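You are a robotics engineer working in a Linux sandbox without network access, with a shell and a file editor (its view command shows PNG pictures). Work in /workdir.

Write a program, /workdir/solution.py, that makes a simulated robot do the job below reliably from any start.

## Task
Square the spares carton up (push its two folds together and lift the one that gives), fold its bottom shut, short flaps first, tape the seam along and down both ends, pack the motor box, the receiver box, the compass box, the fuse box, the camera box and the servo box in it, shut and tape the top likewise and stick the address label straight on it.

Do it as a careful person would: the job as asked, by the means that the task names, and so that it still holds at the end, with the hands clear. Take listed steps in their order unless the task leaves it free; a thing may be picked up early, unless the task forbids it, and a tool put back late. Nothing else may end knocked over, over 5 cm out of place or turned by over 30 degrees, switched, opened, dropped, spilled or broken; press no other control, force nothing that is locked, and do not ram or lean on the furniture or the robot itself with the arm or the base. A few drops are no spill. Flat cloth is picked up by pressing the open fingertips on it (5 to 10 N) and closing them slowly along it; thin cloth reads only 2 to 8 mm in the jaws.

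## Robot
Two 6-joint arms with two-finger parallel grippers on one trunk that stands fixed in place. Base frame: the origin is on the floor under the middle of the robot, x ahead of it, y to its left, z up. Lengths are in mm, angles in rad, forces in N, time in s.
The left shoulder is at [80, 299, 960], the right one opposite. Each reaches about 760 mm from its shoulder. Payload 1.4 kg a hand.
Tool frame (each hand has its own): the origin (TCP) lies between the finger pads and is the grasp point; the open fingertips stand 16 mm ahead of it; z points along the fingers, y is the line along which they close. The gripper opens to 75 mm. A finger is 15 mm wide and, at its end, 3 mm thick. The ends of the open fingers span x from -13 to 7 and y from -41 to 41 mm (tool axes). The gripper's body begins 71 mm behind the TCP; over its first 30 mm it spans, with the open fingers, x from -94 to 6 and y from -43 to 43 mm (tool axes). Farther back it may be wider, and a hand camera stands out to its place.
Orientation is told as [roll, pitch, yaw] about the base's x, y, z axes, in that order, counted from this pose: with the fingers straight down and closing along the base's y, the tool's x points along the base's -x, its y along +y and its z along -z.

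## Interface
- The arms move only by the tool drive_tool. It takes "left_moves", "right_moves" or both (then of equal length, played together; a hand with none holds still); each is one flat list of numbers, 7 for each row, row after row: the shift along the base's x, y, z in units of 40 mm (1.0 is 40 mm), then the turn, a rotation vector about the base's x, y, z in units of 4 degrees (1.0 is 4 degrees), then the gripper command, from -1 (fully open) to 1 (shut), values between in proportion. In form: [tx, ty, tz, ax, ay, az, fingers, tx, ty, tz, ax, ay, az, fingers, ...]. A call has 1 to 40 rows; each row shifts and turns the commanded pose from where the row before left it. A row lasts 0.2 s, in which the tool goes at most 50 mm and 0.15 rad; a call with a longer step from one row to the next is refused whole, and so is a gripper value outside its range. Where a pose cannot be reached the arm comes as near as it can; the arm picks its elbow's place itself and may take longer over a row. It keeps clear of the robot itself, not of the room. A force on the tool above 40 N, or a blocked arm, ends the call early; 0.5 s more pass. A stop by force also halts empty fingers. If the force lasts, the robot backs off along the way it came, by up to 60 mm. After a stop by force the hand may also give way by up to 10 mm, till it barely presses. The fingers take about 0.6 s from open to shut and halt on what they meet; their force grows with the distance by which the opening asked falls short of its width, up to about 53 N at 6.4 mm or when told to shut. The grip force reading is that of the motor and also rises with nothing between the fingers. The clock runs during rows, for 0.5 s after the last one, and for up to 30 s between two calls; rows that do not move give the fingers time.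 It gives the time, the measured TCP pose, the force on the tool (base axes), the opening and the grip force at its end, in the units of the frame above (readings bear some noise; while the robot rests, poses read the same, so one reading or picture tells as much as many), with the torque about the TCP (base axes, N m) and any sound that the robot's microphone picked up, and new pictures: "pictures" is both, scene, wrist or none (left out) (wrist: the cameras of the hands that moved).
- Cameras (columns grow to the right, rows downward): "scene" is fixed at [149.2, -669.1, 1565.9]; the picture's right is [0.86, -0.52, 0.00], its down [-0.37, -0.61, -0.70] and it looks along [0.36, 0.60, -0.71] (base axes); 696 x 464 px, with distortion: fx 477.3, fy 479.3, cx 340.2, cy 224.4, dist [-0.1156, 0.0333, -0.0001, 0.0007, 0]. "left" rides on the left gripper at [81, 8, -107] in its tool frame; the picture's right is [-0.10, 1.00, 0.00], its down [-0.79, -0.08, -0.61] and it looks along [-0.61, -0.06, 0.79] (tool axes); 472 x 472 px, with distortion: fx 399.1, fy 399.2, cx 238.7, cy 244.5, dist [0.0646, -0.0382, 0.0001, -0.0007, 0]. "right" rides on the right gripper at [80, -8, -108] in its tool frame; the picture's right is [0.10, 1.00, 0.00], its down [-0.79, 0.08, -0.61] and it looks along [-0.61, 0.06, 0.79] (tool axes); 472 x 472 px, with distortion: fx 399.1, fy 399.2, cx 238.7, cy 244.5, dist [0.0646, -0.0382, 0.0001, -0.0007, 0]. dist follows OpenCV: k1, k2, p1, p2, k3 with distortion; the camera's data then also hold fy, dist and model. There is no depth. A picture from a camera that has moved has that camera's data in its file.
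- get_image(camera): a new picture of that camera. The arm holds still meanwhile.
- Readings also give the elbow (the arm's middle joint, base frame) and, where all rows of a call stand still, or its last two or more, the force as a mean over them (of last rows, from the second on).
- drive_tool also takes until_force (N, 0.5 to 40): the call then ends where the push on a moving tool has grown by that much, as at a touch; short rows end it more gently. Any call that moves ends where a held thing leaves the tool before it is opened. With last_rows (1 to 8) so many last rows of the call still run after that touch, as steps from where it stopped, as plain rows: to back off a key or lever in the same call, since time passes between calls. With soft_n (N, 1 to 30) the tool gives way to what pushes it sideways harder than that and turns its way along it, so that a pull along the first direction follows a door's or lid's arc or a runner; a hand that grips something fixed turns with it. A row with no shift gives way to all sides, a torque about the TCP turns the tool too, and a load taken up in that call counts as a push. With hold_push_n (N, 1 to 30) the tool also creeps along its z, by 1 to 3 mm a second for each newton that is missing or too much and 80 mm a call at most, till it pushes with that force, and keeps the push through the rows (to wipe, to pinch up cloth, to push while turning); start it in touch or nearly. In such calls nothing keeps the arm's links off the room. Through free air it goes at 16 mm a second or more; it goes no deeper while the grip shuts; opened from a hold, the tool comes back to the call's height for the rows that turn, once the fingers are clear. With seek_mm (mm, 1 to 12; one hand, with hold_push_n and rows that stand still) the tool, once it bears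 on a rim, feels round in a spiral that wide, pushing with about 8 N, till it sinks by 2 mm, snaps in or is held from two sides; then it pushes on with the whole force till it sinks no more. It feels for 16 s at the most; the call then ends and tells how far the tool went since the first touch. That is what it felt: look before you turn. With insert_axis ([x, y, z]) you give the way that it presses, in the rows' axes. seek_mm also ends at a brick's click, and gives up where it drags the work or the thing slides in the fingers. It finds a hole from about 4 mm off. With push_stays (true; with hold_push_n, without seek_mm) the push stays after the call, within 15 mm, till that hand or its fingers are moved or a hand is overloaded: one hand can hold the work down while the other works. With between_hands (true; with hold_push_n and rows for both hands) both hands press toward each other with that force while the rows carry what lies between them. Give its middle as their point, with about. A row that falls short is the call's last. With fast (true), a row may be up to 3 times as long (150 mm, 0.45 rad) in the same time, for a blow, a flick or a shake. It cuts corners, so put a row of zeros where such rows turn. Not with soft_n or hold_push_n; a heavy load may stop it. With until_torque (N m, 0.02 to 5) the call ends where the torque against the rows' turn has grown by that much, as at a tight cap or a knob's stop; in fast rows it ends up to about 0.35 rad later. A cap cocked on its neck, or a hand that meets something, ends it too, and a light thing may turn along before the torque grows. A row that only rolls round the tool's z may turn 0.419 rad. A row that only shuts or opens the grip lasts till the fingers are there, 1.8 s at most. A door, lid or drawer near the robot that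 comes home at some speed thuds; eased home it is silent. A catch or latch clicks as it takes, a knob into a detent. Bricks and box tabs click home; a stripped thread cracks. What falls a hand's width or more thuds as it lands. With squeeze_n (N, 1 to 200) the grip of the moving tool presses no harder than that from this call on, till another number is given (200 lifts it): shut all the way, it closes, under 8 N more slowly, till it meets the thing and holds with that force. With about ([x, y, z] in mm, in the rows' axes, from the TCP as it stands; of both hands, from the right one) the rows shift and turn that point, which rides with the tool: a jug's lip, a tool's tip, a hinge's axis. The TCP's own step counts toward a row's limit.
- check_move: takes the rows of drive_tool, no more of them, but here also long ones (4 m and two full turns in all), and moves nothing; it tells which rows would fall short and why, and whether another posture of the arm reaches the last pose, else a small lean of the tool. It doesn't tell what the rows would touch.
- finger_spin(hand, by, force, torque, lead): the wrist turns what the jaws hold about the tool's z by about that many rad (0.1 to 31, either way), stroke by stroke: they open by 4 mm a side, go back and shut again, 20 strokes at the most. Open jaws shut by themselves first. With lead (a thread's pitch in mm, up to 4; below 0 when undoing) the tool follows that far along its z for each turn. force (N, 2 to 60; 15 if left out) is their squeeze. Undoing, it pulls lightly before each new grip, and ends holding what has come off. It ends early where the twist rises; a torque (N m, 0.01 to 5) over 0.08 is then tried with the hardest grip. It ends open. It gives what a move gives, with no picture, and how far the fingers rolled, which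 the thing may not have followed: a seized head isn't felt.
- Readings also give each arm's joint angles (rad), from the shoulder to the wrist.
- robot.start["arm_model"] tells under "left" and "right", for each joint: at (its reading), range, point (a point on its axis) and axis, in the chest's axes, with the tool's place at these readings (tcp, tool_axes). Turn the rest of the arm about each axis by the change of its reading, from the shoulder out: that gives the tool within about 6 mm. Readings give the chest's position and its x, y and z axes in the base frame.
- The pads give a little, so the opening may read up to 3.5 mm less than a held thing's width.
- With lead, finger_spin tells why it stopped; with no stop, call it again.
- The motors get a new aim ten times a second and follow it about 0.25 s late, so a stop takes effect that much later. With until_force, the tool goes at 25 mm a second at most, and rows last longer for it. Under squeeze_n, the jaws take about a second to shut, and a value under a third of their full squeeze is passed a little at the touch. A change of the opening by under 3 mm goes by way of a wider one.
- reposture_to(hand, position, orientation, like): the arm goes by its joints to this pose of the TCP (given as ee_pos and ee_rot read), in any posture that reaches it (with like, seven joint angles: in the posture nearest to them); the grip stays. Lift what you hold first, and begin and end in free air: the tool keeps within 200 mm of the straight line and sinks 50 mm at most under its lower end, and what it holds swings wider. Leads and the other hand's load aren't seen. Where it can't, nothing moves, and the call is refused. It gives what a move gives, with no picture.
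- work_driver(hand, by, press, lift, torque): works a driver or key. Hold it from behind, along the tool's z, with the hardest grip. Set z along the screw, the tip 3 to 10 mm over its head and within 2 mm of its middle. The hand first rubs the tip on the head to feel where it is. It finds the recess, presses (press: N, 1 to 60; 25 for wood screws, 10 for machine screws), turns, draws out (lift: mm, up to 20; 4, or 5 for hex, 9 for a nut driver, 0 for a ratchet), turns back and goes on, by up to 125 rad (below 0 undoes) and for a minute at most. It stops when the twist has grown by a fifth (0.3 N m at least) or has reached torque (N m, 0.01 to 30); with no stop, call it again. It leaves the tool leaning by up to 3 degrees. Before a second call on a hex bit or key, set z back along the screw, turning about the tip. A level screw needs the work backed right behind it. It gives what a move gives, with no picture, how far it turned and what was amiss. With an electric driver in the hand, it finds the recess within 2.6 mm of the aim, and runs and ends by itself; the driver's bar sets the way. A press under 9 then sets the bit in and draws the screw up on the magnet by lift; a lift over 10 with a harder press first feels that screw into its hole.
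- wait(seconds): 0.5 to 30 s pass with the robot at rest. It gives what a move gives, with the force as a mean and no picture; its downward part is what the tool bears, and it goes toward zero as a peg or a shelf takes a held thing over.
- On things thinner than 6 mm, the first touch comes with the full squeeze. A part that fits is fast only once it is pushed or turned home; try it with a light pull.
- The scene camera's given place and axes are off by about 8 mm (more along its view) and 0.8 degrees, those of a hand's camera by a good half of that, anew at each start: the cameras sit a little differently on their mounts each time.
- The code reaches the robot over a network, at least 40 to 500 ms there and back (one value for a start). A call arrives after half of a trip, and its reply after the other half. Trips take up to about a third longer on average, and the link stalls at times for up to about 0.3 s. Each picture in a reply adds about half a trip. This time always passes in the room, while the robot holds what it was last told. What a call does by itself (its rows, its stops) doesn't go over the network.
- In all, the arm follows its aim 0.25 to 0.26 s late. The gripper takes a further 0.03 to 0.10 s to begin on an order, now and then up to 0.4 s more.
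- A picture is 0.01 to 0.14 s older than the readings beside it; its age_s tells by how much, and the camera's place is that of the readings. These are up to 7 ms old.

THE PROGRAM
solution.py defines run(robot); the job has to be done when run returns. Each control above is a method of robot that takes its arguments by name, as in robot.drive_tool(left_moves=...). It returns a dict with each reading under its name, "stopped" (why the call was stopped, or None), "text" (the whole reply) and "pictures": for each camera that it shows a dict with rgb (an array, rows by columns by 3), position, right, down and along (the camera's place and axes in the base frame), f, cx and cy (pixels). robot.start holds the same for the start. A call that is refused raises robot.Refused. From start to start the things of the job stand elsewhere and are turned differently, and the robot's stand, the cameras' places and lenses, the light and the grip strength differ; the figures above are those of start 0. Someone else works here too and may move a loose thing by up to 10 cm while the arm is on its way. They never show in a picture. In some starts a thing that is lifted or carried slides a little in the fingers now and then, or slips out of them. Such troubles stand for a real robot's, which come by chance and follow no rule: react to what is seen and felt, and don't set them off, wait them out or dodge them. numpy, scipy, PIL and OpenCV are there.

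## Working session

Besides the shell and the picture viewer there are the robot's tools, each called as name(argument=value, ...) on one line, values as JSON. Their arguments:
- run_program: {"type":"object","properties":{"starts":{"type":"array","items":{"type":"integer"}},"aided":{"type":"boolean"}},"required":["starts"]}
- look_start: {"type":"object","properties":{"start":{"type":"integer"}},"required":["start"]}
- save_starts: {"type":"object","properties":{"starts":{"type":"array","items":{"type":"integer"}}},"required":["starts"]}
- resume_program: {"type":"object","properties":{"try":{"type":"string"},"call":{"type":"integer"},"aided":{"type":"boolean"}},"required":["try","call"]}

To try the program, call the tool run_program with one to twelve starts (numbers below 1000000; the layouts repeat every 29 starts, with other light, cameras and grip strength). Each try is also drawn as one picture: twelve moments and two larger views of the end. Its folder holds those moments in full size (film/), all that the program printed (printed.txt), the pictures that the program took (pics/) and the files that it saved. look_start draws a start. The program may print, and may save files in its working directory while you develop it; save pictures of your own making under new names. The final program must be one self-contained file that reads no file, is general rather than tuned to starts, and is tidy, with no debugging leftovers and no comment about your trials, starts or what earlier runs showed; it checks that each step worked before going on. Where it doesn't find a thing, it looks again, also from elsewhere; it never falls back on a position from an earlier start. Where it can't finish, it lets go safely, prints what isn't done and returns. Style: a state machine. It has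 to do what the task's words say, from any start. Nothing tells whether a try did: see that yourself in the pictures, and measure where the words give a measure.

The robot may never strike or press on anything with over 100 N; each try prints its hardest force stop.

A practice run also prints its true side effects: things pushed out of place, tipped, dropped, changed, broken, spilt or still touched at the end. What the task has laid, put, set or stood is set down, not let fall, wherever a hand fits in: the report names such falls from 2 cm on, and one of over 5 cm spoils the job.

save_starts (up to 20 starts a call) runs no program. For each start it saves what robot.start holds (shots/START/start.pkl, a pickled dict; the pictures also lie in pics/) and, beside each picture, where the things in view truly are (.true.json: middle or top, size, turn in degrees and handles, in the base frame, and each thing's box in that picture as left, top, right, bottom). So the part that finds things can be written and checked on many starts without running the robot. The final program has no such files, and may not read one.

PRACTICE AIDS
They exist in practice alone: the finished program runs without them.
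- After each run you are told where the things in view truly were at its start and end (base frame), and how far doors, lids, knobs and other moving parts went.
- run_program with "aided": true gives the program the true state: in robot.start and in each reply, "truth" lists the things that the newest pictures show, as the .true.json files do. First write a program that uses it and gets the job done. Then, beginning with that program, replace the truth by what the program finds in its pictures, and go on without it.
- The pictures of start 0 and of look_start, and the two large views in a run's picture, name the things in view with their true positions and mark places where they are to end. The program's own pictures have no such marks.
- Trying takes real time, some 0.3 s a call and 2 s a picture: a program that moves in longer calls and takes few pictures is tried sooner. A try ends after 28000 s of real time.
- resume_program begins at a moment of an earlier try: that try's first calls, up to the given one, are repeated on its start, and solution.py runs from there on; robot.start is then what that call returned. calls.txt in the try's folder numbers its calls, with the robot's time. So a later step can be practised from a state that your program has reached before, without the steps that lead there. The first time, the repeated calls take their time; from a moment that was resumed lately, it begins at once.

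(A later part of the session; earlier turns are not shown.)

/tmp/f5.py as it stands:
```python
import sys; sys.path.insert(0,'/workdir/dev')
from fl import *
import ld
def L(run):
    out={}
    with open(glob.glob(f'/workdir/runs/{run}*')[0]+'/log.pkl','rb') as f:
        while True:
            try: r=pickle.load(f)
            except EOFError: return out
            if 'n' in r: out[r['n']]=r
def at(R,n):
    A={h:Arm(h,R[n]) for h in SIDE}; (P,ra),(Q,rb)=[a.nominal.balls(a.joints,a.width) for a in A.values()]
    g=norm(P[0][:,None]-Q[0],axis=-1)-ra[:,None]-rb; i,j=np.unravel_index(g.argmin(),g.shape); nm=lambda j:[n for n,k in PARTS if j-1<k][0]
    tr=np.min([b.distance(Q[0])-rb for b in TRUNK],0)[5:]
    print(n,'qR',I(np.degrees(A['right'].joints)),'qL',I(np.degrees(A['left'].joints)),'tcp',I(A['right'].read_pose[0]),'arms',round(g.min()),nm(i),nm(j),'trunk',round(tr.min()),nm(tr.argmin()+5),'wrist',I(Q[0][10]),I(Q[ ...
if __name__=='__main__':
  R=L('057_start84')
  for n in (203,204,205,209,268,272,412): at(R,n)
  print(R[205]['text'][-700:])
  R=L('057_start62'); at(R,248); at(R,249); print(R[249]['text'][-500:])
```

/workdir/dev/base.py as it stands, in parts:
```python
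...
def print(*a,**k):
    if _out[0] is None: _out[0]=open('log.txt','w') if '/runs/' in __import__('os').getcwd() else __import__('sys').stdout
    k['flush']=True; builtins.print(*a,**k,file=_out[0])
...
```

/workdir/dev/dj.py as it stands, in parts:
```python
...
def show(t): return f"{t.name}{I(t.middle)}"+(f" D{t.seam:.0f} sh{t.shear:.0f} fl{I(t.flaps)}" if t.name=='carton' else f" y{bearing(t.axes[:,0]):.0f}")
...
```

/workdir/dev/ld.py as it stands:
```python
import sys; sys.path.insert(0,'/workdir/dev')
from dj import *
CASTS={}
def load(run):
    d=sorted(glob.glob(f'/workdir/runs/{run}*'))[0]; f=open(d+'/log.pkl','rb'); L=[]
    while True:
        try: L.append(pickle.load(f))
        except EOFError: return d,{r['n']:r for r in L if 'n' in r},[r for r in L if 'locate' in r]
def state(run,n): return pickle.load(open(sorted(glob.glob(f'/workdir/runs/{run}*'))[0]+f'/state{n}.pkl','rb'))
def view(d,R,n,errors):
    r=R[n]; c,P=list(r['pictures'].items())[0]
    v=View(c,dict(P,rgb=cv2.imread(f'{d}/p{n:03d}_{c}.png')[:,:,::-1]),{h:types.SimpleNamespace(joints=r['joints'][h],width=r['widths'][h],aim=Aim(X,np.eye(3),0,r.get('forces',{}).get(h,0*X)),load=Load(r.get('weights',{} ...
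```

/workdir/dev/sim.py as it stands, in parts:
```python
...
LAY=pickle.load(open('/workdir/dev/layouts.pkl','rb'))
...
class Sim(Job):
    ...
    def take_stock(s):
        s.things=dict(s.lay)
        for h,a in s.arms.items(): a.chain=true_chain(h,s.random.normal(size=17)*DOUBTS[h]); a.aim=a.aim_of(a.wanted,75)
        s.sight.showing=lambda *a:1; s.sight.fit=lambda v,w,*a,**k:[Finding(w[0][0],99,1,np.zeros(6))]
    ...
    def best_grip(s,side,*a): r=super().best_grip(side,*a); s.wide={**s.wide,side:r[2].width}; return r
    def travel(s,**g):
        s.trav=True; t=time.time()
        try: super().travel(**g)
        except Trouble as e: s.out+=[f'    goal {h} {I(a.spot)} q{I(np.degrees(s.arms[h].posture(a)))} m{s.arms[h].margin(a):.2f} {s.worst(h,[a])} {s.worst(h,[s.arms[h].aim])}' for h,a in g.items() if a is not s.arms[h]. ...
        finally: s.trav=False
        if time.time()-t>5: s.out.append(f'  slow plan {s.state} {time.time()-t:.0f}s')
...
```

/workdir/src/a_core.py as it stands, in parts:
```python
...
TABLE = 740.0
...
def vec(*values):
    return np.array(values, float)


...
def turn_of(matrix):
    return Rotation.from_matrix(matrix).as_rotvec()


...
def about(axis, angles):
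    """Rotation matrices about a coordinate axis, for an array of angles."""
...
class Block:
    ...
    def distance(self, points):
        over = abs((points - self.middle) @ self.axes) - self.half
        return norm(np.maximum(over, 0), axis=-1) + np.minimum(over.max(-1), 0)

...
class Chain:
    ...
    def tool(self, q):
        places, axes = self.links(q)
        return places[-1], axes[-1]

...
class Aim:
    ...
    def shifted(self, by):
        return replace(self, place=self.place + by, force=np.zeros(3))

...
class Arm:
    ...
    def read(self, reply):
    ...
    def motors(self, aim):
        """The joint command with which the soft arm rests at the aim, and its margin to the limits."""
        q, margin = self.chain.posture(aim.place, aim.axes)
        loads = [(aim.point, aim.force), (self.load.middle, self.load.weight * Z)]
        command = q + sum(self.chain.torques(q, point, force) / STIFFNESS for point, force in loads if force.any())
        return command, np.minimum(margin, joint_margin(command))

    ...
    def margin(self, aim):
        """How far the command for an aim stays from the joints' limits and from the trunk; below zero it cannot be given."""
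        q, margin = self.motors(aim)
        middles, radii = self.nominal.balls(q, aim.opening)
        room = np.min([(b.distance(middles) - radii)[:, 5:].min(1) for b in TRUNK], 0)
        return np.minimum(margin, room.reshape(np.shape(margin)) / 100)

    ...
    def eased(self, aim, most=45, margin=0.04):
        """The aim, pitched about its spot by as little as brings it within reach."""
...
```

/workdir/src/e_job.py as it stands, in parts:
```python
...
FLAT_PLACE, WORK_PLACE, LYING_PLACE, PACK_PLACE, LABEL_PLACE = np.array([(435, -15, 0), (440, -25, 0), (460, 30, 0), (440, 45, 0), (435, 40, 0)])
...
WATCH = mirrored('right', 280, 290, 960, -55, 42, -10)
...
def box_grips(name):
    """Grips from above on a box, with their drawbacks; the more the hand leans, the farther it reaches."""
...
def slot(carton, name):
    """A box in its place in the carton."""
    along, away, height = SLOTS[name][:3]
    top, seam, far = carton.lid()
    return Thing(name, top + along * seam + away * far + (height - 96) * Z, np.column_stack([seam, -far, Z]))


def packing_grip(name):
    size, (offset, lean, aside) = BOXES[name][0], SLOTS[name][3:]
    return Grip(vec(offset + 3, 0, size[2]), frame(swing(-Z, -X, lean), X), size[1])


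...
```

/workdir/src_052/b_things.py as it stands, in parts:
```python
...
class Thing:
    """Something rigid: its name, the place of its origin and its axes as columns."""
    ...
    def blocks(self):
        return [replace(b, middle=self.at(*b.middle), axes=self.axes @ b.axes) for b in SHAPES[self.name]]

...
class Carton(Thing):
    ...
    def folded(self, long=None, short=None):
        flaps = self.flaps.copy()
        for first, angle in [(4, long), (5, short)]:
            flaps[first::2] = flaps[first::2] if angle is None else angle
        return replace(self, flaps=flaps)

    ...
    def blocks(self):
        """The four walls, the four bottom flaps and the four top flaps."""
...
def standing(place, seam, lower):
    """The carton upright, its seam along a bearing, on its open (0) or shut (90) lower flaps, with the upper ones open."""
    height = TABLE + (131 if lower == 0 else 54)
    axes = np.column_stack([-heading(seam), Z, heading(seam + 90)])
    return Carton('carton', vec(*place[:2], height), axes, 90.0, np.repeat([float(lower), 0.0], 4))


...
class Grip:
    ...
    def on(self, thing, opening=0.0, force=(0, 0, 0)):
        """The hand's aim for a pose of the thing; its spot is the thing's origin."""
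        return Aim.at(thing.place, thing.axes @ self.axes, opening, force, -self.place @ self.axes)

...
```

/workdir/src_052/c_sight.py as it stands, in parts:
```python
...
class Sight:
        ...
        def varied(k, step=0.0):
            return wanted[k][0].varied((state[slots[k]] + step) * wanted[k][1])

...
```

View /workdir/v/a.png

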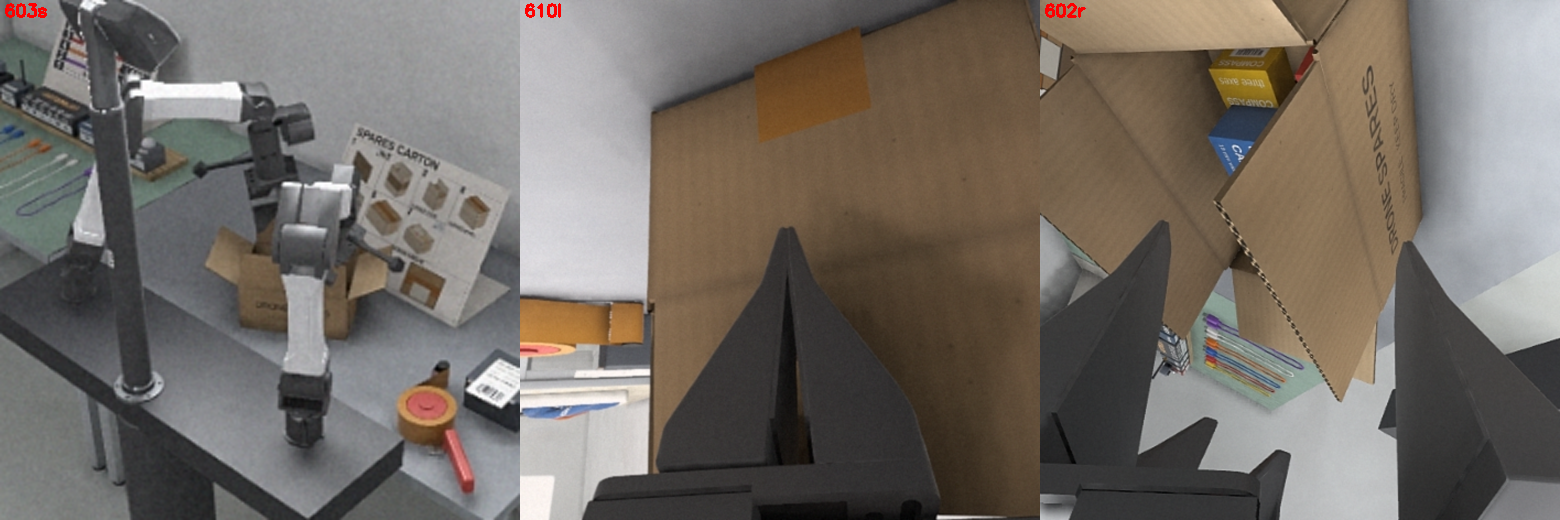

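```bash
cd /workdir && cat > /tmp/g3.py <<'E'
import sys; sys.path.insert(0,'/workdir/dev')
from ld import *
import resource,faulthandler; faulthandler.dump_traceback_later(200,exit=True)
d,R,_=load('057_start65')
class F:
    class Refused(Exception): pass
def pics(n): return {c:dict(P,rgb=np.ascontiguousarray(cv2.imread(f'{d}/p{n:03d}_{c}.png')[:,:,::-1])) for c,P in R[n]['pictures'].items()}
F.start=dict(R[0],pictures=pics(0)); j=Job(F)
for n in range(1,31):
    if 'clock' in R[n] and 'left_width' in R[n]: [a.read(R[n]) for a in j.arms.values()]
    for c,P in pics(n).items(): F.get_image=lambda camera:dict(pictures={c:P}); j.surveyed.append(j.view(c))
t=time.time(); j.take_stock(); print(time.time()-t,resource.getrusage(0).ru_maxrss/1e3,[show(t) for t in j.things.values()])
E
python3 /tmp/g3.py; free -m; ls -la --time-style=full-iso runs/057_start65/{log.pkl,printed.txt,calls.txt} runs/057_start59/state31.pkl | cut -c24-; dev/lq 057_start79 494 506 150; dev/lq 057_start81 273 290 150
```

```text
6.832235097885132 497.968 ['sheet[631 58 740] y-1', 'carton[320 56 746] D106 sh2 fl[0 0 1 -1 0 0 0 0]', 'gun[396 -221 769] y10', 'feeder[470 -416 815] y29', 'motor[475 551 759] y-138', 'receiver[346 451 752] y-51', 'compass[551 181 754] y154', 'fuse[510 314 753] y-93', 'camera[554 -10 758] y162', 'servo[371 372 754] y172']
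               total        used        free      shared  buff/cache   available
Mem:            3987         513        3240          13         514        3474
Swap:              0           0           0
t  19455 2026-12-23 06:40:07.853794026 +0000 runs/057_start59/state31.pkl
t    603 1970-01-01 00:00:00.000000000 +0000 runs/057_start65/calls.txt
t 132080 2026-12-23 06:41:15.188107526 +0000 runs/057_start65/log.pkl
t      0 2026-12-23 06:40:16.335329322 +0000 runs/057_start65/printed.txt
--- 057_start79
 #494 L[420 -4 839] e[-3 5 -8] F[0 -1 14] w51 R[477 -59 856] e[9 -5 -2] F[2 0 6] w22 rip
 #495 L[445 65 840] e[3 5 -6] F[0 -1 15] 
 #496 L[445 65 840] e[3 5 -6] F[1 -1 15] R[438 -25 855] e[4 -7 -3] F[2 -1 6] w22 rip, rip
 #497 L[445 65 840] e[3 5 -6] F[1 -1 17] R[403 9 854] e[2 -8 -4] F[2 0 5] w22 rip, rip
 #498 L[445 65 840] e[3 4 -6] F[1 -1 16] R[370 43 854] e[2 -10 -4] F[0 -2 5] w22 rip
 #499 L[444 65 840] e[2 4 -6] F[2 -3 14] R[358 64 846] e[6 -6 12] F[-5 3 3] w22 rip
 #500 L[444 65 839] e[2 4 -7] F[3 -3 15] R[362 68 846] e[10 -1 30] F[-3 4 6] w22 
 #501 L[444 65 839] e[2 4 -7] F[2 -1 17] R[375 25 853] e[23 -45 36] F[0 0 6] w22 rip
!! TROUBLE the roller is off its way
 #505 R[192 83 1154] e[2 -2 5] F[1 -2 -1] w22 snap
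 #506 R[190 83 1154] e[0 -2 4] F[-1 -1 0] w22 
--- 057_start81
== pack #273 t=592
 see276 servo[540 509 754] y66 d[2 3 0]+0 sup1.00/65
 #277 L[539 509 740] e[-1 -1 0] F[-1 -1 0] w75 
 #278 L[539 508 737] e[-1 -1 -3] F[1 2 2] w48 
 #279 L[538 503 804] e[0 -2 -1] F[-4 -2 0] w48 
 hold#281 servo [-2 0 -7] [0 0 0] d[2 1 2] sup1.00/51
!! TROUBLE a place is out of reach of the left arm
 #285 R[281 -291 970] e[1 0 1] F[1 1 -1] w75 
 #286 L[541 507 823] e[0 0 0] F[-2 0 -1] w48 
 hold#289 servo [1 0 1] [0 0 0] d[2 1 3] sup1.00/51
 #290 L[539 509 742] e[-1 -1 4] F[1 -1 2] w48 
```

```bash
cd /workdir && cat src/c_sight.py | sed -n 1,313p | grep -n "" | sed -n '1,140p' | cut -d: -f2- ; cat > /tmp/g4.py <<'E'
from f5 import *
for n in (273,296,317):
  st=ld.state('057_start81',n); c=st['things']['carton']; arm=st['arms']['left']; print(show(c))
  name='servo'; goal=slot(c,name); aim=packing_grip(name).on(goal.varied(vec(0,0,0,-SLOTS[name][5],0,0))); aside=14*goal.axes[:,0]
  for h in np.linspace(TABLE+190-goal.place[2],42,4):
    a=arm.eased(aim.shifted(aside+h*Z)); print('  ',I(np.degrees(arm.motors(a)[0])),arm.margin(a).round(2))
E
cd /tmp; python3 g4.py
```

```text
from b_things import *  # build: skip


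# ---------------------------------------------------------------- seeing

MOUNTS = {'left': (vec(79.8, 8.1, -107.9), turn([-0.4971, -0.5479, 1.6013])),
          'right': (vec(79.8, -8.1, -107.9), turn([-0.5337, -0.4848, 1.4151]))}
SAG = np.r_[np.zeros(8), -1.6, 0, rad(-0.78)]
CHAIN_DOUBT = np.r_[rad([0.6, 0.4, 0.4, 2.7, 2, 2.5]), 8, 3, 1, rad([0.25, 0.35])]
MOUNT_DOUBT = vec(3, 3, 5.5, 0.006, 0.006, 0.006)
DOUBTS = {'scene': vec(10, 10, 15, 0.016, 0.016, 0.016), **dict.fromkeys(SIDE, np.r_[MOUNT_DOUBT, CHAIN_DOUBT])}
PLAY = {'scene': vec(1, 1, 2, 0.001, 0.001, 0.001), **dict.fromkeys(SIDE, vec(1, 1, 1, 0.004, 0.004, 0.004))}
HUES = {'red': (2, 15, 0.55), 'orange': (22, 13, 0.65), 'tape': (39, 24, 0.6), 'card': (34, 20, 0.33), 'yellow': (49, 15, 0.65),
        'green': (132, 46, 0.36), 'blue': (215, 24, 0.52), 'purple': (278, 38, 0.42)}
SEEN_TIP = vec(3.5, 2.8, 16.8)


def true_chain(side, errors):
    return Chain(side, SAG + errors[..., 6:])


def sample(image, pixels):
    return map_coordinates(image, [pixels[..., 1], pixels[..., 0]], order=1, mode='nearest')


class View:
    """One picture, freed of distortion and colour cast, with the camera's pose as the robot reads it."""

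    def __init__(self, camera, picture, arms, casts):
        self.camera = camera
        self.focal, self.centre = vec(picture['f'], picture.get('fy', picture['f'])), vec(picture['cx'], picture['cy'])
        lens = np.array([[self.focal[0], 0, self.centre[0]], [0, self.focal[1], self.centre[1]], [0, 0, 1]])
        self.size = picture['rgb'].shape[1::-1]
        maps = cv2.initUndistortRectifyMap(lens, vec(*picture.get('dist', [0] * 5)), None, lens, self.size, cv2.CV_32FC1)
        rgb = cv2.remap(np.float32(picture['rgb']), *maps, cv2.INTER_LINEAR, borderMode=cv2.BORDER_REPLICATE)
        rgb = cv2.GaussianBlur(rgb, (0, 0), 0.7) + 1
        grey = rgb[(rgb.min(-1) > 0.82 * rgb.max(-1)) & (abs(rgb.max(-1) - 160) < 85)]
        grey = grey if len(grey) > 3000 else np.full((1, 3), 150.0)
        casts.append(np.median(grey / grey.mean(1, keepdims=True), 0))
        self.rgb = np.float32(rgb / np.median(casts[:12], 0) / np.median(grey))
        self.hue, self.saturation, self.value = cv2.split(cv2.cvtColor(self.rgb, cv2.COLOR_RGB2HSV))
        self.given = vec(*picture['position']), turn(turn_of(np.column_stack([picture[k] for k in ('right', 'down', 'along')])))
        self.arms = {side: (arm.joints, arm.width) for side, arm in arms.items()}
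        self.play = PLAY[camera]
        if camera in SIDE:
            self.play = self.play * (1 + norm(arms[camera].aim.force) / 4 + arms[camera].load.weight / 2)
            axes = self.given[1] @ MOUNTS[camera][1].T
            self.joints = Chain(camera).posture(self.given[0] - axes @ MOUNTS[camera][0], axes)[0]
        self.place, self.axes = self.given
        self.open = np.ones(self.value.shape, np.float32)
        self.tints = {}

    def eye(self, errors):
        """The camera's true pose, given the errors of its mount and, for a hand's camera, of the joints."""
        place, axes = self.given
        if self.camera in SIDE:
            place, axes = true_chain(self.camera, errors).tool(self.joints)
            place, axes = place + axes @ MOUNTS[self.camera][0], axes @ MOUNTS[self.camera][1]
        return place + axes @ errors[:3], axes @ turn(errors[3:6])

    def settle(self, errors):
        """Takes the camera's true pose and marks where the robot's own arms are in the way."""
        self.place, self.axes = self.eye(errors[self.camera])
        self.open[:] = 0
        self.open[7:-7, 7:-7] = 1
        for side, (joints, width) in self.arms.items():
            if side == self.camera:
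                place, axes = true_chain(side, errors[side]).tool(self.joints)
                finger = np.array([(x, width / 2 + y, z) for z, xs, ys in [(18, (-12, 6), (-2, 5)), (-42, (-50, 8), (-2, 27)),
                                                                           (-71, (-94, 8), (-3, 28))] for x in xs for y in ys])
                for solid in (finger, finger * vec(1, -1, 1), block((-42, 0, -80), (104, 130, 26)).corners()):
                    cv2.fillConvexPoly(self.open, cv2.convexHull(np.int32(self.pixels(place + solid @ axes.T))), 0)
                continue
            middles, radii = true_chain(side, errors[side]).balls(joints, width)
            for pixel, depth, radius in zip(self.pixels(middles[0]), self.depths(middles[0]), radii):
                if depth > radius:
                    cv2.circle(self.open, np.int32(pixel), int((radius + 14) * self.focal[0] / depth), 0, -1)

    def depths(self, points):
        return (points - self.place) @ self.axes[:, 2]

    def pixels(self, points):
        local = (points - self.place) @ self.axes
        return local[..., :2] / np.maximum(local[..., 2:], 10) * self.focal + self.centre

    def tint(self, name):
        """How much each pixel has a colour, from 0 to 1."""
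        if name not in self.tints:
            if name in HUES:
                hue, width, full = HUES[name]
                share = np.clip(1.25 * self.saturation / full - 0.25, 0, 1) * np.clip((width - abs(wrap(self.hue - hue))) / 6, 0, 1)
            elif name in SHEET_PROBES:
                share = np.clip(0.5 + (0.82 - self.rgb[..., 2] / self.rgb[..., 0]) * (4 if name == 'ink' else -4), 0, 1)
            else:
                share = (0.85 - self.value) / 0.4 if name == 'dark' else (self.value - 0.6) / 0.9
                share = np.clip(share, 0, 1) * np.clip(((0.45 if name == 'dark' else 0.3) - self.saturation) / 0.2, 0, 1)
            self.tints[name] = np.float32(share)
        return self.tints[name]

    def evidence(self, name):
        """1 where a colour shows, a little under 0 where it does not and 0 where nothing can be seen."""
        return cv2.GaussianBlur(np.clip(2.4 * self.tint(name) - 0.8, -0.2, 1) * self.open, (0, 0), 1.5)

    def outline(self, blocks):
        """Points that should show on the outlines of the blocks: two corners and a share for each, its normal and its block."""
        corners = [b.corners() for b in blocks]
        firsts, stacked = np.cumsum([0] + [len(c) for c in corners]), np.concatenate(corners)
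        pixels, ahead = self.pixels(stacked), self.depths(stacked) > 10
        covered, rows = {}, [np.zeros((0, 4))]
        for index, b in enumerate(blocks):
            own = slice(firsts[index], firsts[index + 1])
            if b.tint and ahead[own].any():
                hull = firsts[index] + cv2.convexHull(np.float32(pixels[own]), returnPoints=False)[:, 0]
                cover = covered.setdefault(b.tint, np.zeros_like(self.open))
                cv2.fillConvexPoly(cover, np.int32(pixels[hull] * 8), 1, shift=3)
                following = np.roll(hull, -1)
                lengths = norm(pixels[following] - pixels[hull], axis=1) * (ahead[hull] & ahead[following])
                marks = np.r_[0, np.cumsum(np.minimum(lengths, 400))]
                edge, share = np.divmod(np.interp(np.arange(2, marks[-1], 7), marks, range(len(marks))), 1)
                edge = edge.astype(int)
                keep = (np.minimum(share, 1 - share) * lengths[edge] > 2) | bool(b.radii)
                rows.append(np.c_[hull[edge], following[edge], share, np.full(len(edge), index)][keep])
        rows = np.concatenate(rows)
        a, b, owner = rows[:, [0, 1, 3]].astype(int).T
        points = stacked[a] + rows[:, 2:3] * (stacked[b] - stacked[a])
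        normals = (pixels[b] - pixels[a])[:, ::-1] * (1, -1)
        normals /= norm(normals, axis=1, keepdims=True) + 1e-9
        spots = self.pixels(points)
        shows = (sample(self.open, spots + 3 * normals) > 0.9) & (sample(self.open, spots - 3 * normals) > 0.9)
        for index, other in enumerate(blocks):
            own, others = shows & (owner == index), shows & (owner != index)
            shows[others] = ~other.hides(self.place, points[others])
            for step in (2.5, 6) if own.any() else ():
                shows[own] &= sample(covered[other.tint], spots[own] + step * normals[own]) < 0.3
        return a[shows], b[shows], rows[shows, 2:3], points[shows], normals[shows], owner[shows]

    def edges(self, tint, spots, normals, reach):
        """How far along its normal from each spot the colour ends (nan where it does not)."""
        steps = np.arange(-reach - 3, reach + 4)
        line = spots[:, None] + steps[:, None] * normals[:, None]
carton[442 45 793] D123 sh88 fl[90 90 90 90 0 -60 1 -58]
   [-33 47 42 84 2 22] 0.06
   [-33 47 54 74 2 22] 0.25
   [-33 47 64 63 2 22] 0.43
   [-33 50 70 55 2 22] 0.57
carton[442 45 793] D123 sh88 fl[90 90 90 90 0 -60 0 -58]
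   [-33 47 42 84 2 22] 0.06
   [-33 47 54 74 2 22] 0.25
   [-33 47 64 63 2 22] 0.43
   [-33 50 70 55 2 22] 0.57
carton[441 43 793] D123 sh87 fl[90 90 90 90 0 -61 1 -59]
   [-33 48 41 84 2 22] 0.06
   [-33 47 54 74 2 22] 0.25
   [-33 47 64 64 2 22] 0.43
   [-33 50 70 55 2 22] 0.57
```

```bash
cd /workdir && dev/lq 057_start86 445 475 150; dev/lq 057_start73 299 332 150 | grep -v "w8 \|w5[0-9] $"; grep -h showing runs/057*/log.txt | awk '{a[$2]=a[$2]" "$3} END{for(k in a)print k,a[k]}'; grep -h "labelfit\|label\[" runs/057*/log.txt | cut -c1-90; sed -n '/def seek/,/def find_tips/p;' src/c_sight.py | head -60
```

```text
--- 057_start86
== pack #445 t=957
 see448 motor[274 349 759] y86 d[-2 0 0]+0 sup1.00/54
 #449 L[273 348 741] e[-1 0 1] F[0 0 1] w75 
 #450 L[271 348 739] e[-3 -1 -1] F[0 0 1] 
 #451 L[271 348 739] e[-3 -1 -1] F[-1 0 0] w14 
 #452 L[275 351 807] e[1 0 2] F[0 0 -1] w14 
!! TROUBLE the motor is not squarely in the jaws
 #456 R[283 -291 973] e[4 -1 4] F[-1 0 -1] w75 
 #457 R[281 -291 973] e[2 -1 3] F[0 1 1] w75 
 #458 R[279 -289 970] e[0 0 0] F[0 1 0] w75 
 #459 L[278 352 843] e[3 2 3] F[-1 -1 0] w22 
 #460 L[277 351 843] e[2 0 3] F[-1 0 1] w22 
 #461 L[275 349 841] e[0 -1 1] F[-1 0 -1] w22 
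== pack #464 t=992
 see466 carton[443 44 794] D122 sh87 d[0 -1 1]-0 true sh88 sup0.98/253
 see472 motor[335 289 759] y85 d[-2 0 0]+0 sup0.85/34
!! TROUBLE no room to grip the motor
== end #475 t=1006
--- 057_start73
 see301 compass[368 323 754] y-125 d[0 0 0]+0 sup1.00/55
 #302 L[366 325 740] e[-2 2 0] F[0 0 1] w75 
 #303 L[364 324 738] e[-3 1 -2] F[1 -1 0] w49 
 #304 L[367 320 807] e[2 0 2] F[0 1 -1] w49 
 hold#306 compass [3 0 -1] [0 1 0] d[2 1 -1] sup1.00/41
 #307 L[494 173 988] e[15 145 58] F[2 1 2] w31 thud stopped in row 12 (left hand): the held thing left the tool; the commanded pose i
!! TROUBLE a move ended early: stopped in row 12 (left hand): the held thing left the tool; the commanded pose is now the measured one
 #311 R[280 -292 966] e[0 0 -1] F[0 -1 0] w75 
 #312 L[485 179 1017] e[0 3 4] F[-1 -1 0] w31 
 #313 L[486 178 1018] e[0 2 5] F[-1 0 0] w31 
 #314 L[487 178 1015] e[1 2 1] F[0 0 0] w31 
== pack #317 t=666
 see319 carton[441 41 793] D121 sh88 d[1 -2 1]+0 true sh88 sup0.91/267
!! TROUBLE no room to grip the compass
 #327 R[284 -289 970] e[1 1 0] F[0 0 0] w75 
 #328 L[377 165 934] e[1 -2 -1] F[0 0 0] w75 
 #329 L[376 167 934] e[0 -1 -1] F[0 0 1] w75 
 #330 L[376 167 935] e[0 0 0] F[1 -1 -1] w75 
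camera  0.70 0.78 0.76 0.43 0.54 0.67 0.49
servo  0.55 0.66 0.56 0.63 0.51 0.48 0.35
motor  0.70 0.82 0.80 0.82 0.14 0.74
compass  0.53 0.56 0.71 0.54 0.34 0.58 0.68
receiver  0.62 0.64 0.65 0.59 0.52 0.60 0.53
fuse  0.33 0.50 0.57 0.52 0.43 0.39 0.39
 labelfit sup0.85/81 [-4 -3 -5]
 see[693, 694] label[420 27 845] y82 d[0 -2 0]+0 sup1.00/40
 labelfit sup0.95/80 [-3 -3 -6]
 see[667, 668] label[411 15 846] y83 d[0 -3 1]+0 sup1.00/64
 labelfit sup0.88/82 [-1 -2 -7]
 see[652, 653] label[419 12 845] y84 d[0 -2 0]-0 sup1.00/32
 labelfit sup0.79/75 [1 -2 -3]
 see[600, 601] label[415 11 846] y86 d[0 -1 1]+0 sup1.00/31
 labelfit sup0.69/85 [-4 -2 -4]
 see[643, 644] label[408 6 846] y88 d[0 -2 1]+0 sup1.00/81
    def seek(self, thing, views, span, degrees, shun=()):
        """The thing, slid by up to span (x, y) and turned by up to so many degrees to where its colours show best."""
        probes = {tint: points - thing.middle for tint, points in self.probes(thing).items()}
        maps = [(view, tint, view.evidence(tint)) for view in views for tint in probes]
        limits = vec(*span, degrees)

        def score(guesses):
            places = thing.middle + guesses * (1, 1, 0)
            points = {tint: places[:, None] + p @ about(2, rad(guesses[:, 2])).swapaxes(1, 2) for tint, p in probes.items()}
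            total = sum(cv2.remap(seen, np.float32(view.pixels(points[tint])), None, cv2.INTER_LINEAR).mean(1) for view, tint, seen in maps)
            return total - 99 * sum(b.distance(places) < 25 for b in shun) - 99 * (abs(guesses) > 1.3 * limits).any(1)

        count = int(np.clip(np.prod(span) / 20, 600, 6000))
        best = self.best_of(score, self.random.uniform(-1, 1, (count, 3)) * limits, np.minimum(limits / 3, (20, 20, 25)))
        return thing.slid(thing.middle + best, best[2])

    def showing(self, thing, view):
        """How well a thing's colours show at its place in a picture, up to 1."""
        return np.mean([sample(view.evidence(tint), view.pixels(points)).mean() for tint, points in self.probes(thing).items()])

    def align(self, side, views, things):
        """A first guess at an arm's joint errors: those with which known things fall on their colours in its pictures."""
        maps = [(view, view.evidence(tint), points) for thing in things for tint, points in self.probes(thing).items() for view in views]
        mount = MOUNTS[side][0] + MOUNTS[side][1] @ self.errors[side][:3]

        def score(guesses):
            total = -0.03 * ((guesses / CHAIN_DOUBT) ** 2).sum(1)
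            poses = {view: Chain(side, SAG + guesses).tool(view.joints) for view in views}
            for view, seen, points in maps:
                places, axes = poses[view]
                local = (points - (places + axes @ mount)[:, None]) @ (axes @ MOUNTS[side][1])
                pixels = local[..., :2] / np.maximum(local[..., 2:], 10) * view.focal + view.centre
                total += cv2.remap(seen, np.float32(pixels), None, cv2.INTER_LINEAR).sum(1) / 30
            return total

        self.errors[side][6:] = self.best_of(score, self.random.normal(size=(2000, 11)) * CHAIN_DOUBT, CHAIN_DOUBT / 2)

    def fit(self, views, wanted, others=(), reaches=(12, 8, 5, 3, 3), calibrate=False):
        """Fits outlines to edges. `wanted` pairs each thing with the doubt in each of its ways to vary."""
        sizes = [len(doubt) for _, doubt in wanted] + [6] * len(views) + [len(d) for d in DOUBTS.values()]
        slots = dict(zip([*range(len(wanted)), *views, *DOUBTS], np.split(np.arange(sum(sizes)), np.cumsum(sizes))))
        state = np.zeros(sum(sizes))
        for camera, doubt in DOUBTS.items():
            state[slots[camera]] = self.errors[camera] / doubt

        def varied(k, step=0.0):
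            return wanted[k][0].varied((state[slots[k]] + step) * wanted[k][1])

        def corners(thing):
            return np.concatenate([b.corners() for b in thing.blocks])

        for reach in reaches:
            things = [varied(k) for k in range(len(wanted))]
            blocks = [b for thing in things for b in thing.blocks]
            owners = np.repeat(range(len(things)), [len(thing.blocks) for thing in things])
            slopes = [np.array([(corners(varied(k, step)) - base) / 0.01 if doubt else 0 * base
                                for step, doubt in zip(0.01 * np.eye(sizes[k]), wanted[k][1])])
                      for k, base in enumerate(map(corners, things))]
            firsts = np.cumsum([0] + [slope.shape[1] for slope in slopes])
            rows, misses, whose = [], [], []
```

```bash
cd /workdir && sed -n 46,59p src/b_things.py; sed -n '/def probes/,/def seek/p' src/c_sight.py | head -40; cat > /tmp/g5.py <<'E'
import sys; sys.path.insert(0,'/workdir/dev')
from sim import *
j=Sim(0); j.take_stock(); c=standing(PACK_PLACE,123,90).folded(short=-59); j.things={'carton':c,'sheet':LAY[10]['sheet']}; j.travel(right=WATCH)
g=np.random.default_rng(0); G=box_grips('compass')
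for x in range(720,200,-30):
    row=''
    for y in range(600,-90,-30):
        b=Thing('compass',vec(x,y,TABLE),about(2,g.uniform(0,7)))
        if min(k.distance(b.middle) for k in c.blocks[:8])<28: row+=' #'; continue
        s=j.best_grip('left',b,G)[0]; row+=' .' if s>4 else ' o' if s>1 else ' X'
    print(x,row)
E
python3 /tmp/g5.py
```

```text
    @property
    def middle(self):
        return self.at(-141, 50, 0) if self.name == 'gun' else self.blocks[0].middle if self.name in BOXES else self.place

    def likes(self):
        """The thing in each of the ways to name its sides that cannot be told apart."""
        period = 360 if self.name not in BOXES else 90 if np.ptp(BOXES[self.name][0][:2]) == 0 else 180
        return [self.slid(self.middle, degrees) for degrees in range(0, 360, period)]

    def balls(self):
        balls = np.array(BALLS[self.name])
        return self.place + balls[:, :3] @ self.axes.T, balls[:, 3]

    def probes(self, thing):
        """Points within the coloured parts of a thing, by colour."""
        if thing.name == 'sheet':
            return {tint: thing.place + points @ thing.axes.T for tint, points in SHEET_PROBES.items()}
        points = {}
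        for b in thing.blocks:
            if b.tint:
                corners = b.corners()[::7 if b.radii else 1]
                points.setdefault(b.tint, []).extend([*(b.middle + share * (corners - b.middle) for share in (0.92, 0.55))])
        return {tint: self.random.permutation(np.concatenate(found))[:90] for tint, found in points.items()}

    def best_of(self, score, tried, jitter, rounds=7):
        """Improves on the best of the tried guesses by ever smaller random changes."""
        for k in range(rounds):
            best = tried[np.argsort(-score(tried))[:60 // (k + 1)]]
            tried = np.r_[best, best[self.random.integers(len(best), size=500)] + self.random.normal(size=(500, len(jitter))) * jitter * 0.65 ** k]
        return tried[score(tried).argmax()]

    def seek(self, thing, views, span, degrees, shun=()):Traceback (most recent call last):
  File "/tmp/g5.py", line 3, in <module>
    j=Sim(0); j.take_stock(); c=standing(PACK_PLACE,123,90).folded(short=-59); j.things={'carton':c,'sheet':LAY[10]['sheet']}; j.travel(right=WATCH)
                                                                                                                               ~~~~~~~~^^^^^^^^^^^^^
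  File "/workdir/dev/sim.py", line 29, in travel
    try: super().travel(**g)
         ~~~~~~~~~~~~~~^^^^^
  File "/workdir/src/a_core.py", line 479, in travel
    self.move(speed=220, rest=2, **{side: self.plan(side, goal)})
    ~~~~~~~~~^^^^^^^^^^^^^^^^^^^^^^^^^^^^^^^^^^^^^^^^^^^^^^^^^^^^
  File "/workdir/src/a_core.py", line 396, in move
    self.play(rows + rows[-1:] * rest, **({'squeeze_n': squeeze} if squeeze else {}))
    ~~~~~~~~~^^^^^^^^^^^^^^^^^^^^^^^^^^^^^^^^^^^^^^^^^^^^^^^^^^^^^^^^^^^^^^^^^^^^^^^^
  File "/workdir/dev/sim.py", line 37, in play
    m=[s.arms[h].margin(r[h]) for r in rows]; i=int(np.argmin(m)); ln=[f.lineno for f in traceback.extract_stack() if 'e_job' in f.filename][-1]
                                                                      ~~~~~~~~~~~~~~~~~~~~~~~~~~~~~~~~~~~~~~~~~~~~~~~~~~~~~~~~~~~~~~~~~~~~~~^^^^
IndexError: list index out of range
```

```bash
cd /workdir && sed -i 's/ j.travel(right=WATCH)/ j.right.aim=WATCH/' /tmp/g5.py && python3 /tmp/g5.py
```

```text
720  X X . . . . . . . . . . . X X X X X X X X X X
690  o X . . . . . . . . . . . o . X X X X X X X X
660  . . . . . . . . . . . . . . . . X X X X X X X
630  . . . . . . . . . . . . . . . . . . . . X X X
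600  . . . . . . . . . . . . . . . . . . X X X X X
570  . . . . . . . . . . . . . . . . . X X # # # X
540  . . . . . . . . . . . . . . . . o # # # # # X
510  . . . . . . . . . . . . . . X X # # # # # # #
480  . . . . . . . . . . . . . . # # # # # # # # #
450  . . . . . . . . . . . . o # # # # # # # # # #
420  . . . . . . . . . . . . . . # # # # # # # # #
390  . . . . . . . . . . . . . . # # # # # # # # #
360  . . . . . . . . . . . . . . X # # # # # # # .
330  . . . . . . . . . . . . . . X X # # # # X . .
300  . . . . . . . . . . . . . . . X # # # X X . .
270  . . . . . . . . . . . . . . . X X X X . . . .
240  . . . . . . . . . . . . o . X X X X X . X . .
210  . . . . . X X X X X X X X X X X X X X X X X X
```

```bash
cd /workdir && grep -B3 -H "held thing left" runs/0[3-5]*/log.txt | grep -v TROUBLE | grep -v "^--" | sed -E 's/runs.//; s/.log.txt.//; s/; the commanded.*//; s/ (lb|rb|lt|rt|th)=-?[0-9]+//g; s/ F\[[^]]*\]//g; s/: the held thing left the tool/ LEFT/; s/ sup.*//' | grep -v "^03[0-9]\|^04[0-3]" | awk '{k=$1; $1=""; if(k!=p)printf "\n%s",k; p=k; printf " |%s",$0}' | sed -E 's/hold#[0-9]+ ([a-z]+)[^|]*/\1/g' | cut -c1-330
```

```text
052_start35 | see[162] gun[292 -452 769] y58 d[-1 -2 0]+0 | #163 R[406 -357 768] e[-3 1 -1] w75 | #164 R[408 -358 767] e[-1 0 -2] w22 | #165 R[414 -356 870] e[6 5 -49] w0 bb=83 fb=84 !! stopped in row 8 (right hand) LEFT
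057_start73 | #303 L[364 324 738] e[-3 1 -2] w49 | #304 L[367 320 807] e[2 0 2] w49 | compass| #307 L[494 173 988] e[15 145 58] w31 !! heard: thud stopped in row 12 (left hand) LEFT
057_start79 | see[387] motor[518 383 759] y141 d[1 0 0]+0 | #388 L[519 382 742] e[1 -1 2] w75 | #389 L[518 382 739] e[-1 -1 -1] w46 | #390 L[522 384 813] e[5 0 8] w28 !! stopped in row 5 (left hand) LEFT
057_start83== | clear_boxes #50 t=115
057_start83 | see[52] motor[320 195 759] y-158 d[0 0 0]+1 | motor| #58 L[424 264 820] e[-74 -258 15] w28 !! stopped in row 10 (left hand) LEFT | see[476, 478, 479] carton[436 -26 794] D132 sh88 fl[85 90 90 90 0 92 1 92] d[1 -3 1]-0 true sh88 fl[. 90 90 90 0 94 0 95] | #482 L[499 54 914] e[5 -1 14] w9 R[380 -105 903] e[2 2 3] w0 
```

```bash
cd /workdir && cp -r src src_057 && grep -n "tint(\|tints\|\.rgb\|read_pose\|ON_TABLE\|surveyed" src/*.py dev/dj.py dev/sim.py | cut -c1-190; sed -n '/def edges/,/^class\|^@/p' src/c_sight.py | head -24; cat > /tmp/g6.py <<'E'
from f5 import *
R=L('057_start84'); o=[]
for n in R:
    if 'left_width' in R[n]:
        for h in SIDE:
            a=Arm(h,R[n]); p,A=a.nominal.tool(a.joints); o.append([norm(p-a.read_pose[0]),norm(turn_of(A@a.read_pose[1].T))])
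print(np.percentile(o,(50,100),axis=0)*(1,1000))
E
cd /tmp; python3 g6.py
```

```text
src/a_core.py:266:        self.read_pose = (vec(*reply[self.side + '_ee_pos']),
src/a_core.py:275:        self.told = self.read_pose if stopped else self.nominal.tool(self.motors(self.aim)[0])
src/c_sight.py:40:        self.rgb = np.float32(rgb / np.median(casts[:12], 0) / np.median(grey))
src/c_sight.py:41:        self.hue, self.saturation, self.value = cv2.split(cv2.cvtColor(self.rgb, cv2.COLOR_RGB2HSV))
src/c_sight.py:51:        self.tints = {}
src/c_sight.py:86:    def tint(self, name):
src/c_sight.py:88:        if name not in self.tints:
src/c_sight.py:93:                share = np.clip(0.5 + (0.82 - self.rgb[..., 2] / self.rgb[..., 0]) * (4 if name == 'ink' else -4), 0, 1)
src/c_sight.py:97:            self.tints[name] = np.float32(share)
src/c_sight.py:98:        return self.tints[name]
src/c_sight.py:102:        return cv2.GaussianBlur(np.clip(2.4 * self.tint(name) - 0.8, -0.2, 1) * self.open, (0, 0), 1.5)
src/c_sight.py:141:        share = sample(self.tint(tint), line)
src/c_sight.py:146:        colours = np.stack([sample(self.rgb[..., k], spots[:, None] + fine[..., None] * normals[:, None]) for k in range(3)], -1)
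src/d_bench.py:8:ON_TABLE = vec(30, 30, 0, 0, 0, 20)
src/d_bench.py:27:        return ON_TABLE
src/d_bench.py:29:        return np.r_[ON_TABLE, [0.3] * 9]
src/d_bench.py:31:        return np.r_[ON_TABLE, 15, [2] * 8]
src/d_bench.py:52:        self.surveyed = [View(camera, picture, self.arms, self.casts[camera]) for camera, picture in robot.start['pictures'].items()]
src/d_bench.py:94:                self.surveyed.append(self.view(side))
src/d_bench.py:95:        self.surveyed.append(self.view('scene'))
src/d_bench.py:116:        views, sight = self.surveyed, Sight()
src/e_job.py:133:        self.look_round((0, 15, -15)[len(self.surveyed) // 15 % 3])
dev/dj.py:23:        for v in s.surveyed: v.n=0
dev/dj.py:75:        super().take_stock(); s.surveyed=[]
    def edges(self, tint, spots, normals, reach):
        """How far along its normal from each spot the colour ends (nan where it does not)."""
        steps = np.arange(-reach - 3, reach + 4)
        line = spots[:, None] + steps[:, None] * normals[:, None]
        share = sample(self.tint(tint), line)
        drop = (share[:, :-6] + share[:, 1:-5] + share[:, 2:-4] - share[:, 4:-2] - share[:, 5:-1] - share[:, 6:]) / 3
        drop *= sample(self.open, line[:, 6:])
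        best = (drop * (1 - 0.4 * abs(steps[3:-3]) / reach)).argmax(1)
        fine = steps[best + 3, None] + np.arange(-2, 2.1, 0.5)
        colours = np.stack([sample(self.rgb[..., k], spots[:, None] + fine[..., None] * normals[:, None]) for k in range(3)], -1)
        slope = (np.diff(colours, axis=1) ** 2).sum(-1) + 1e-9
        return np.where(drop[np.arange(len(best)), best] > 0.3, (slope * (fine[:, 1:] - 0.25)).sum(1) / slope.sum(1), np.nan)


@dataclass
[[0.42 1.51]
 [1.2  4.29]]
```

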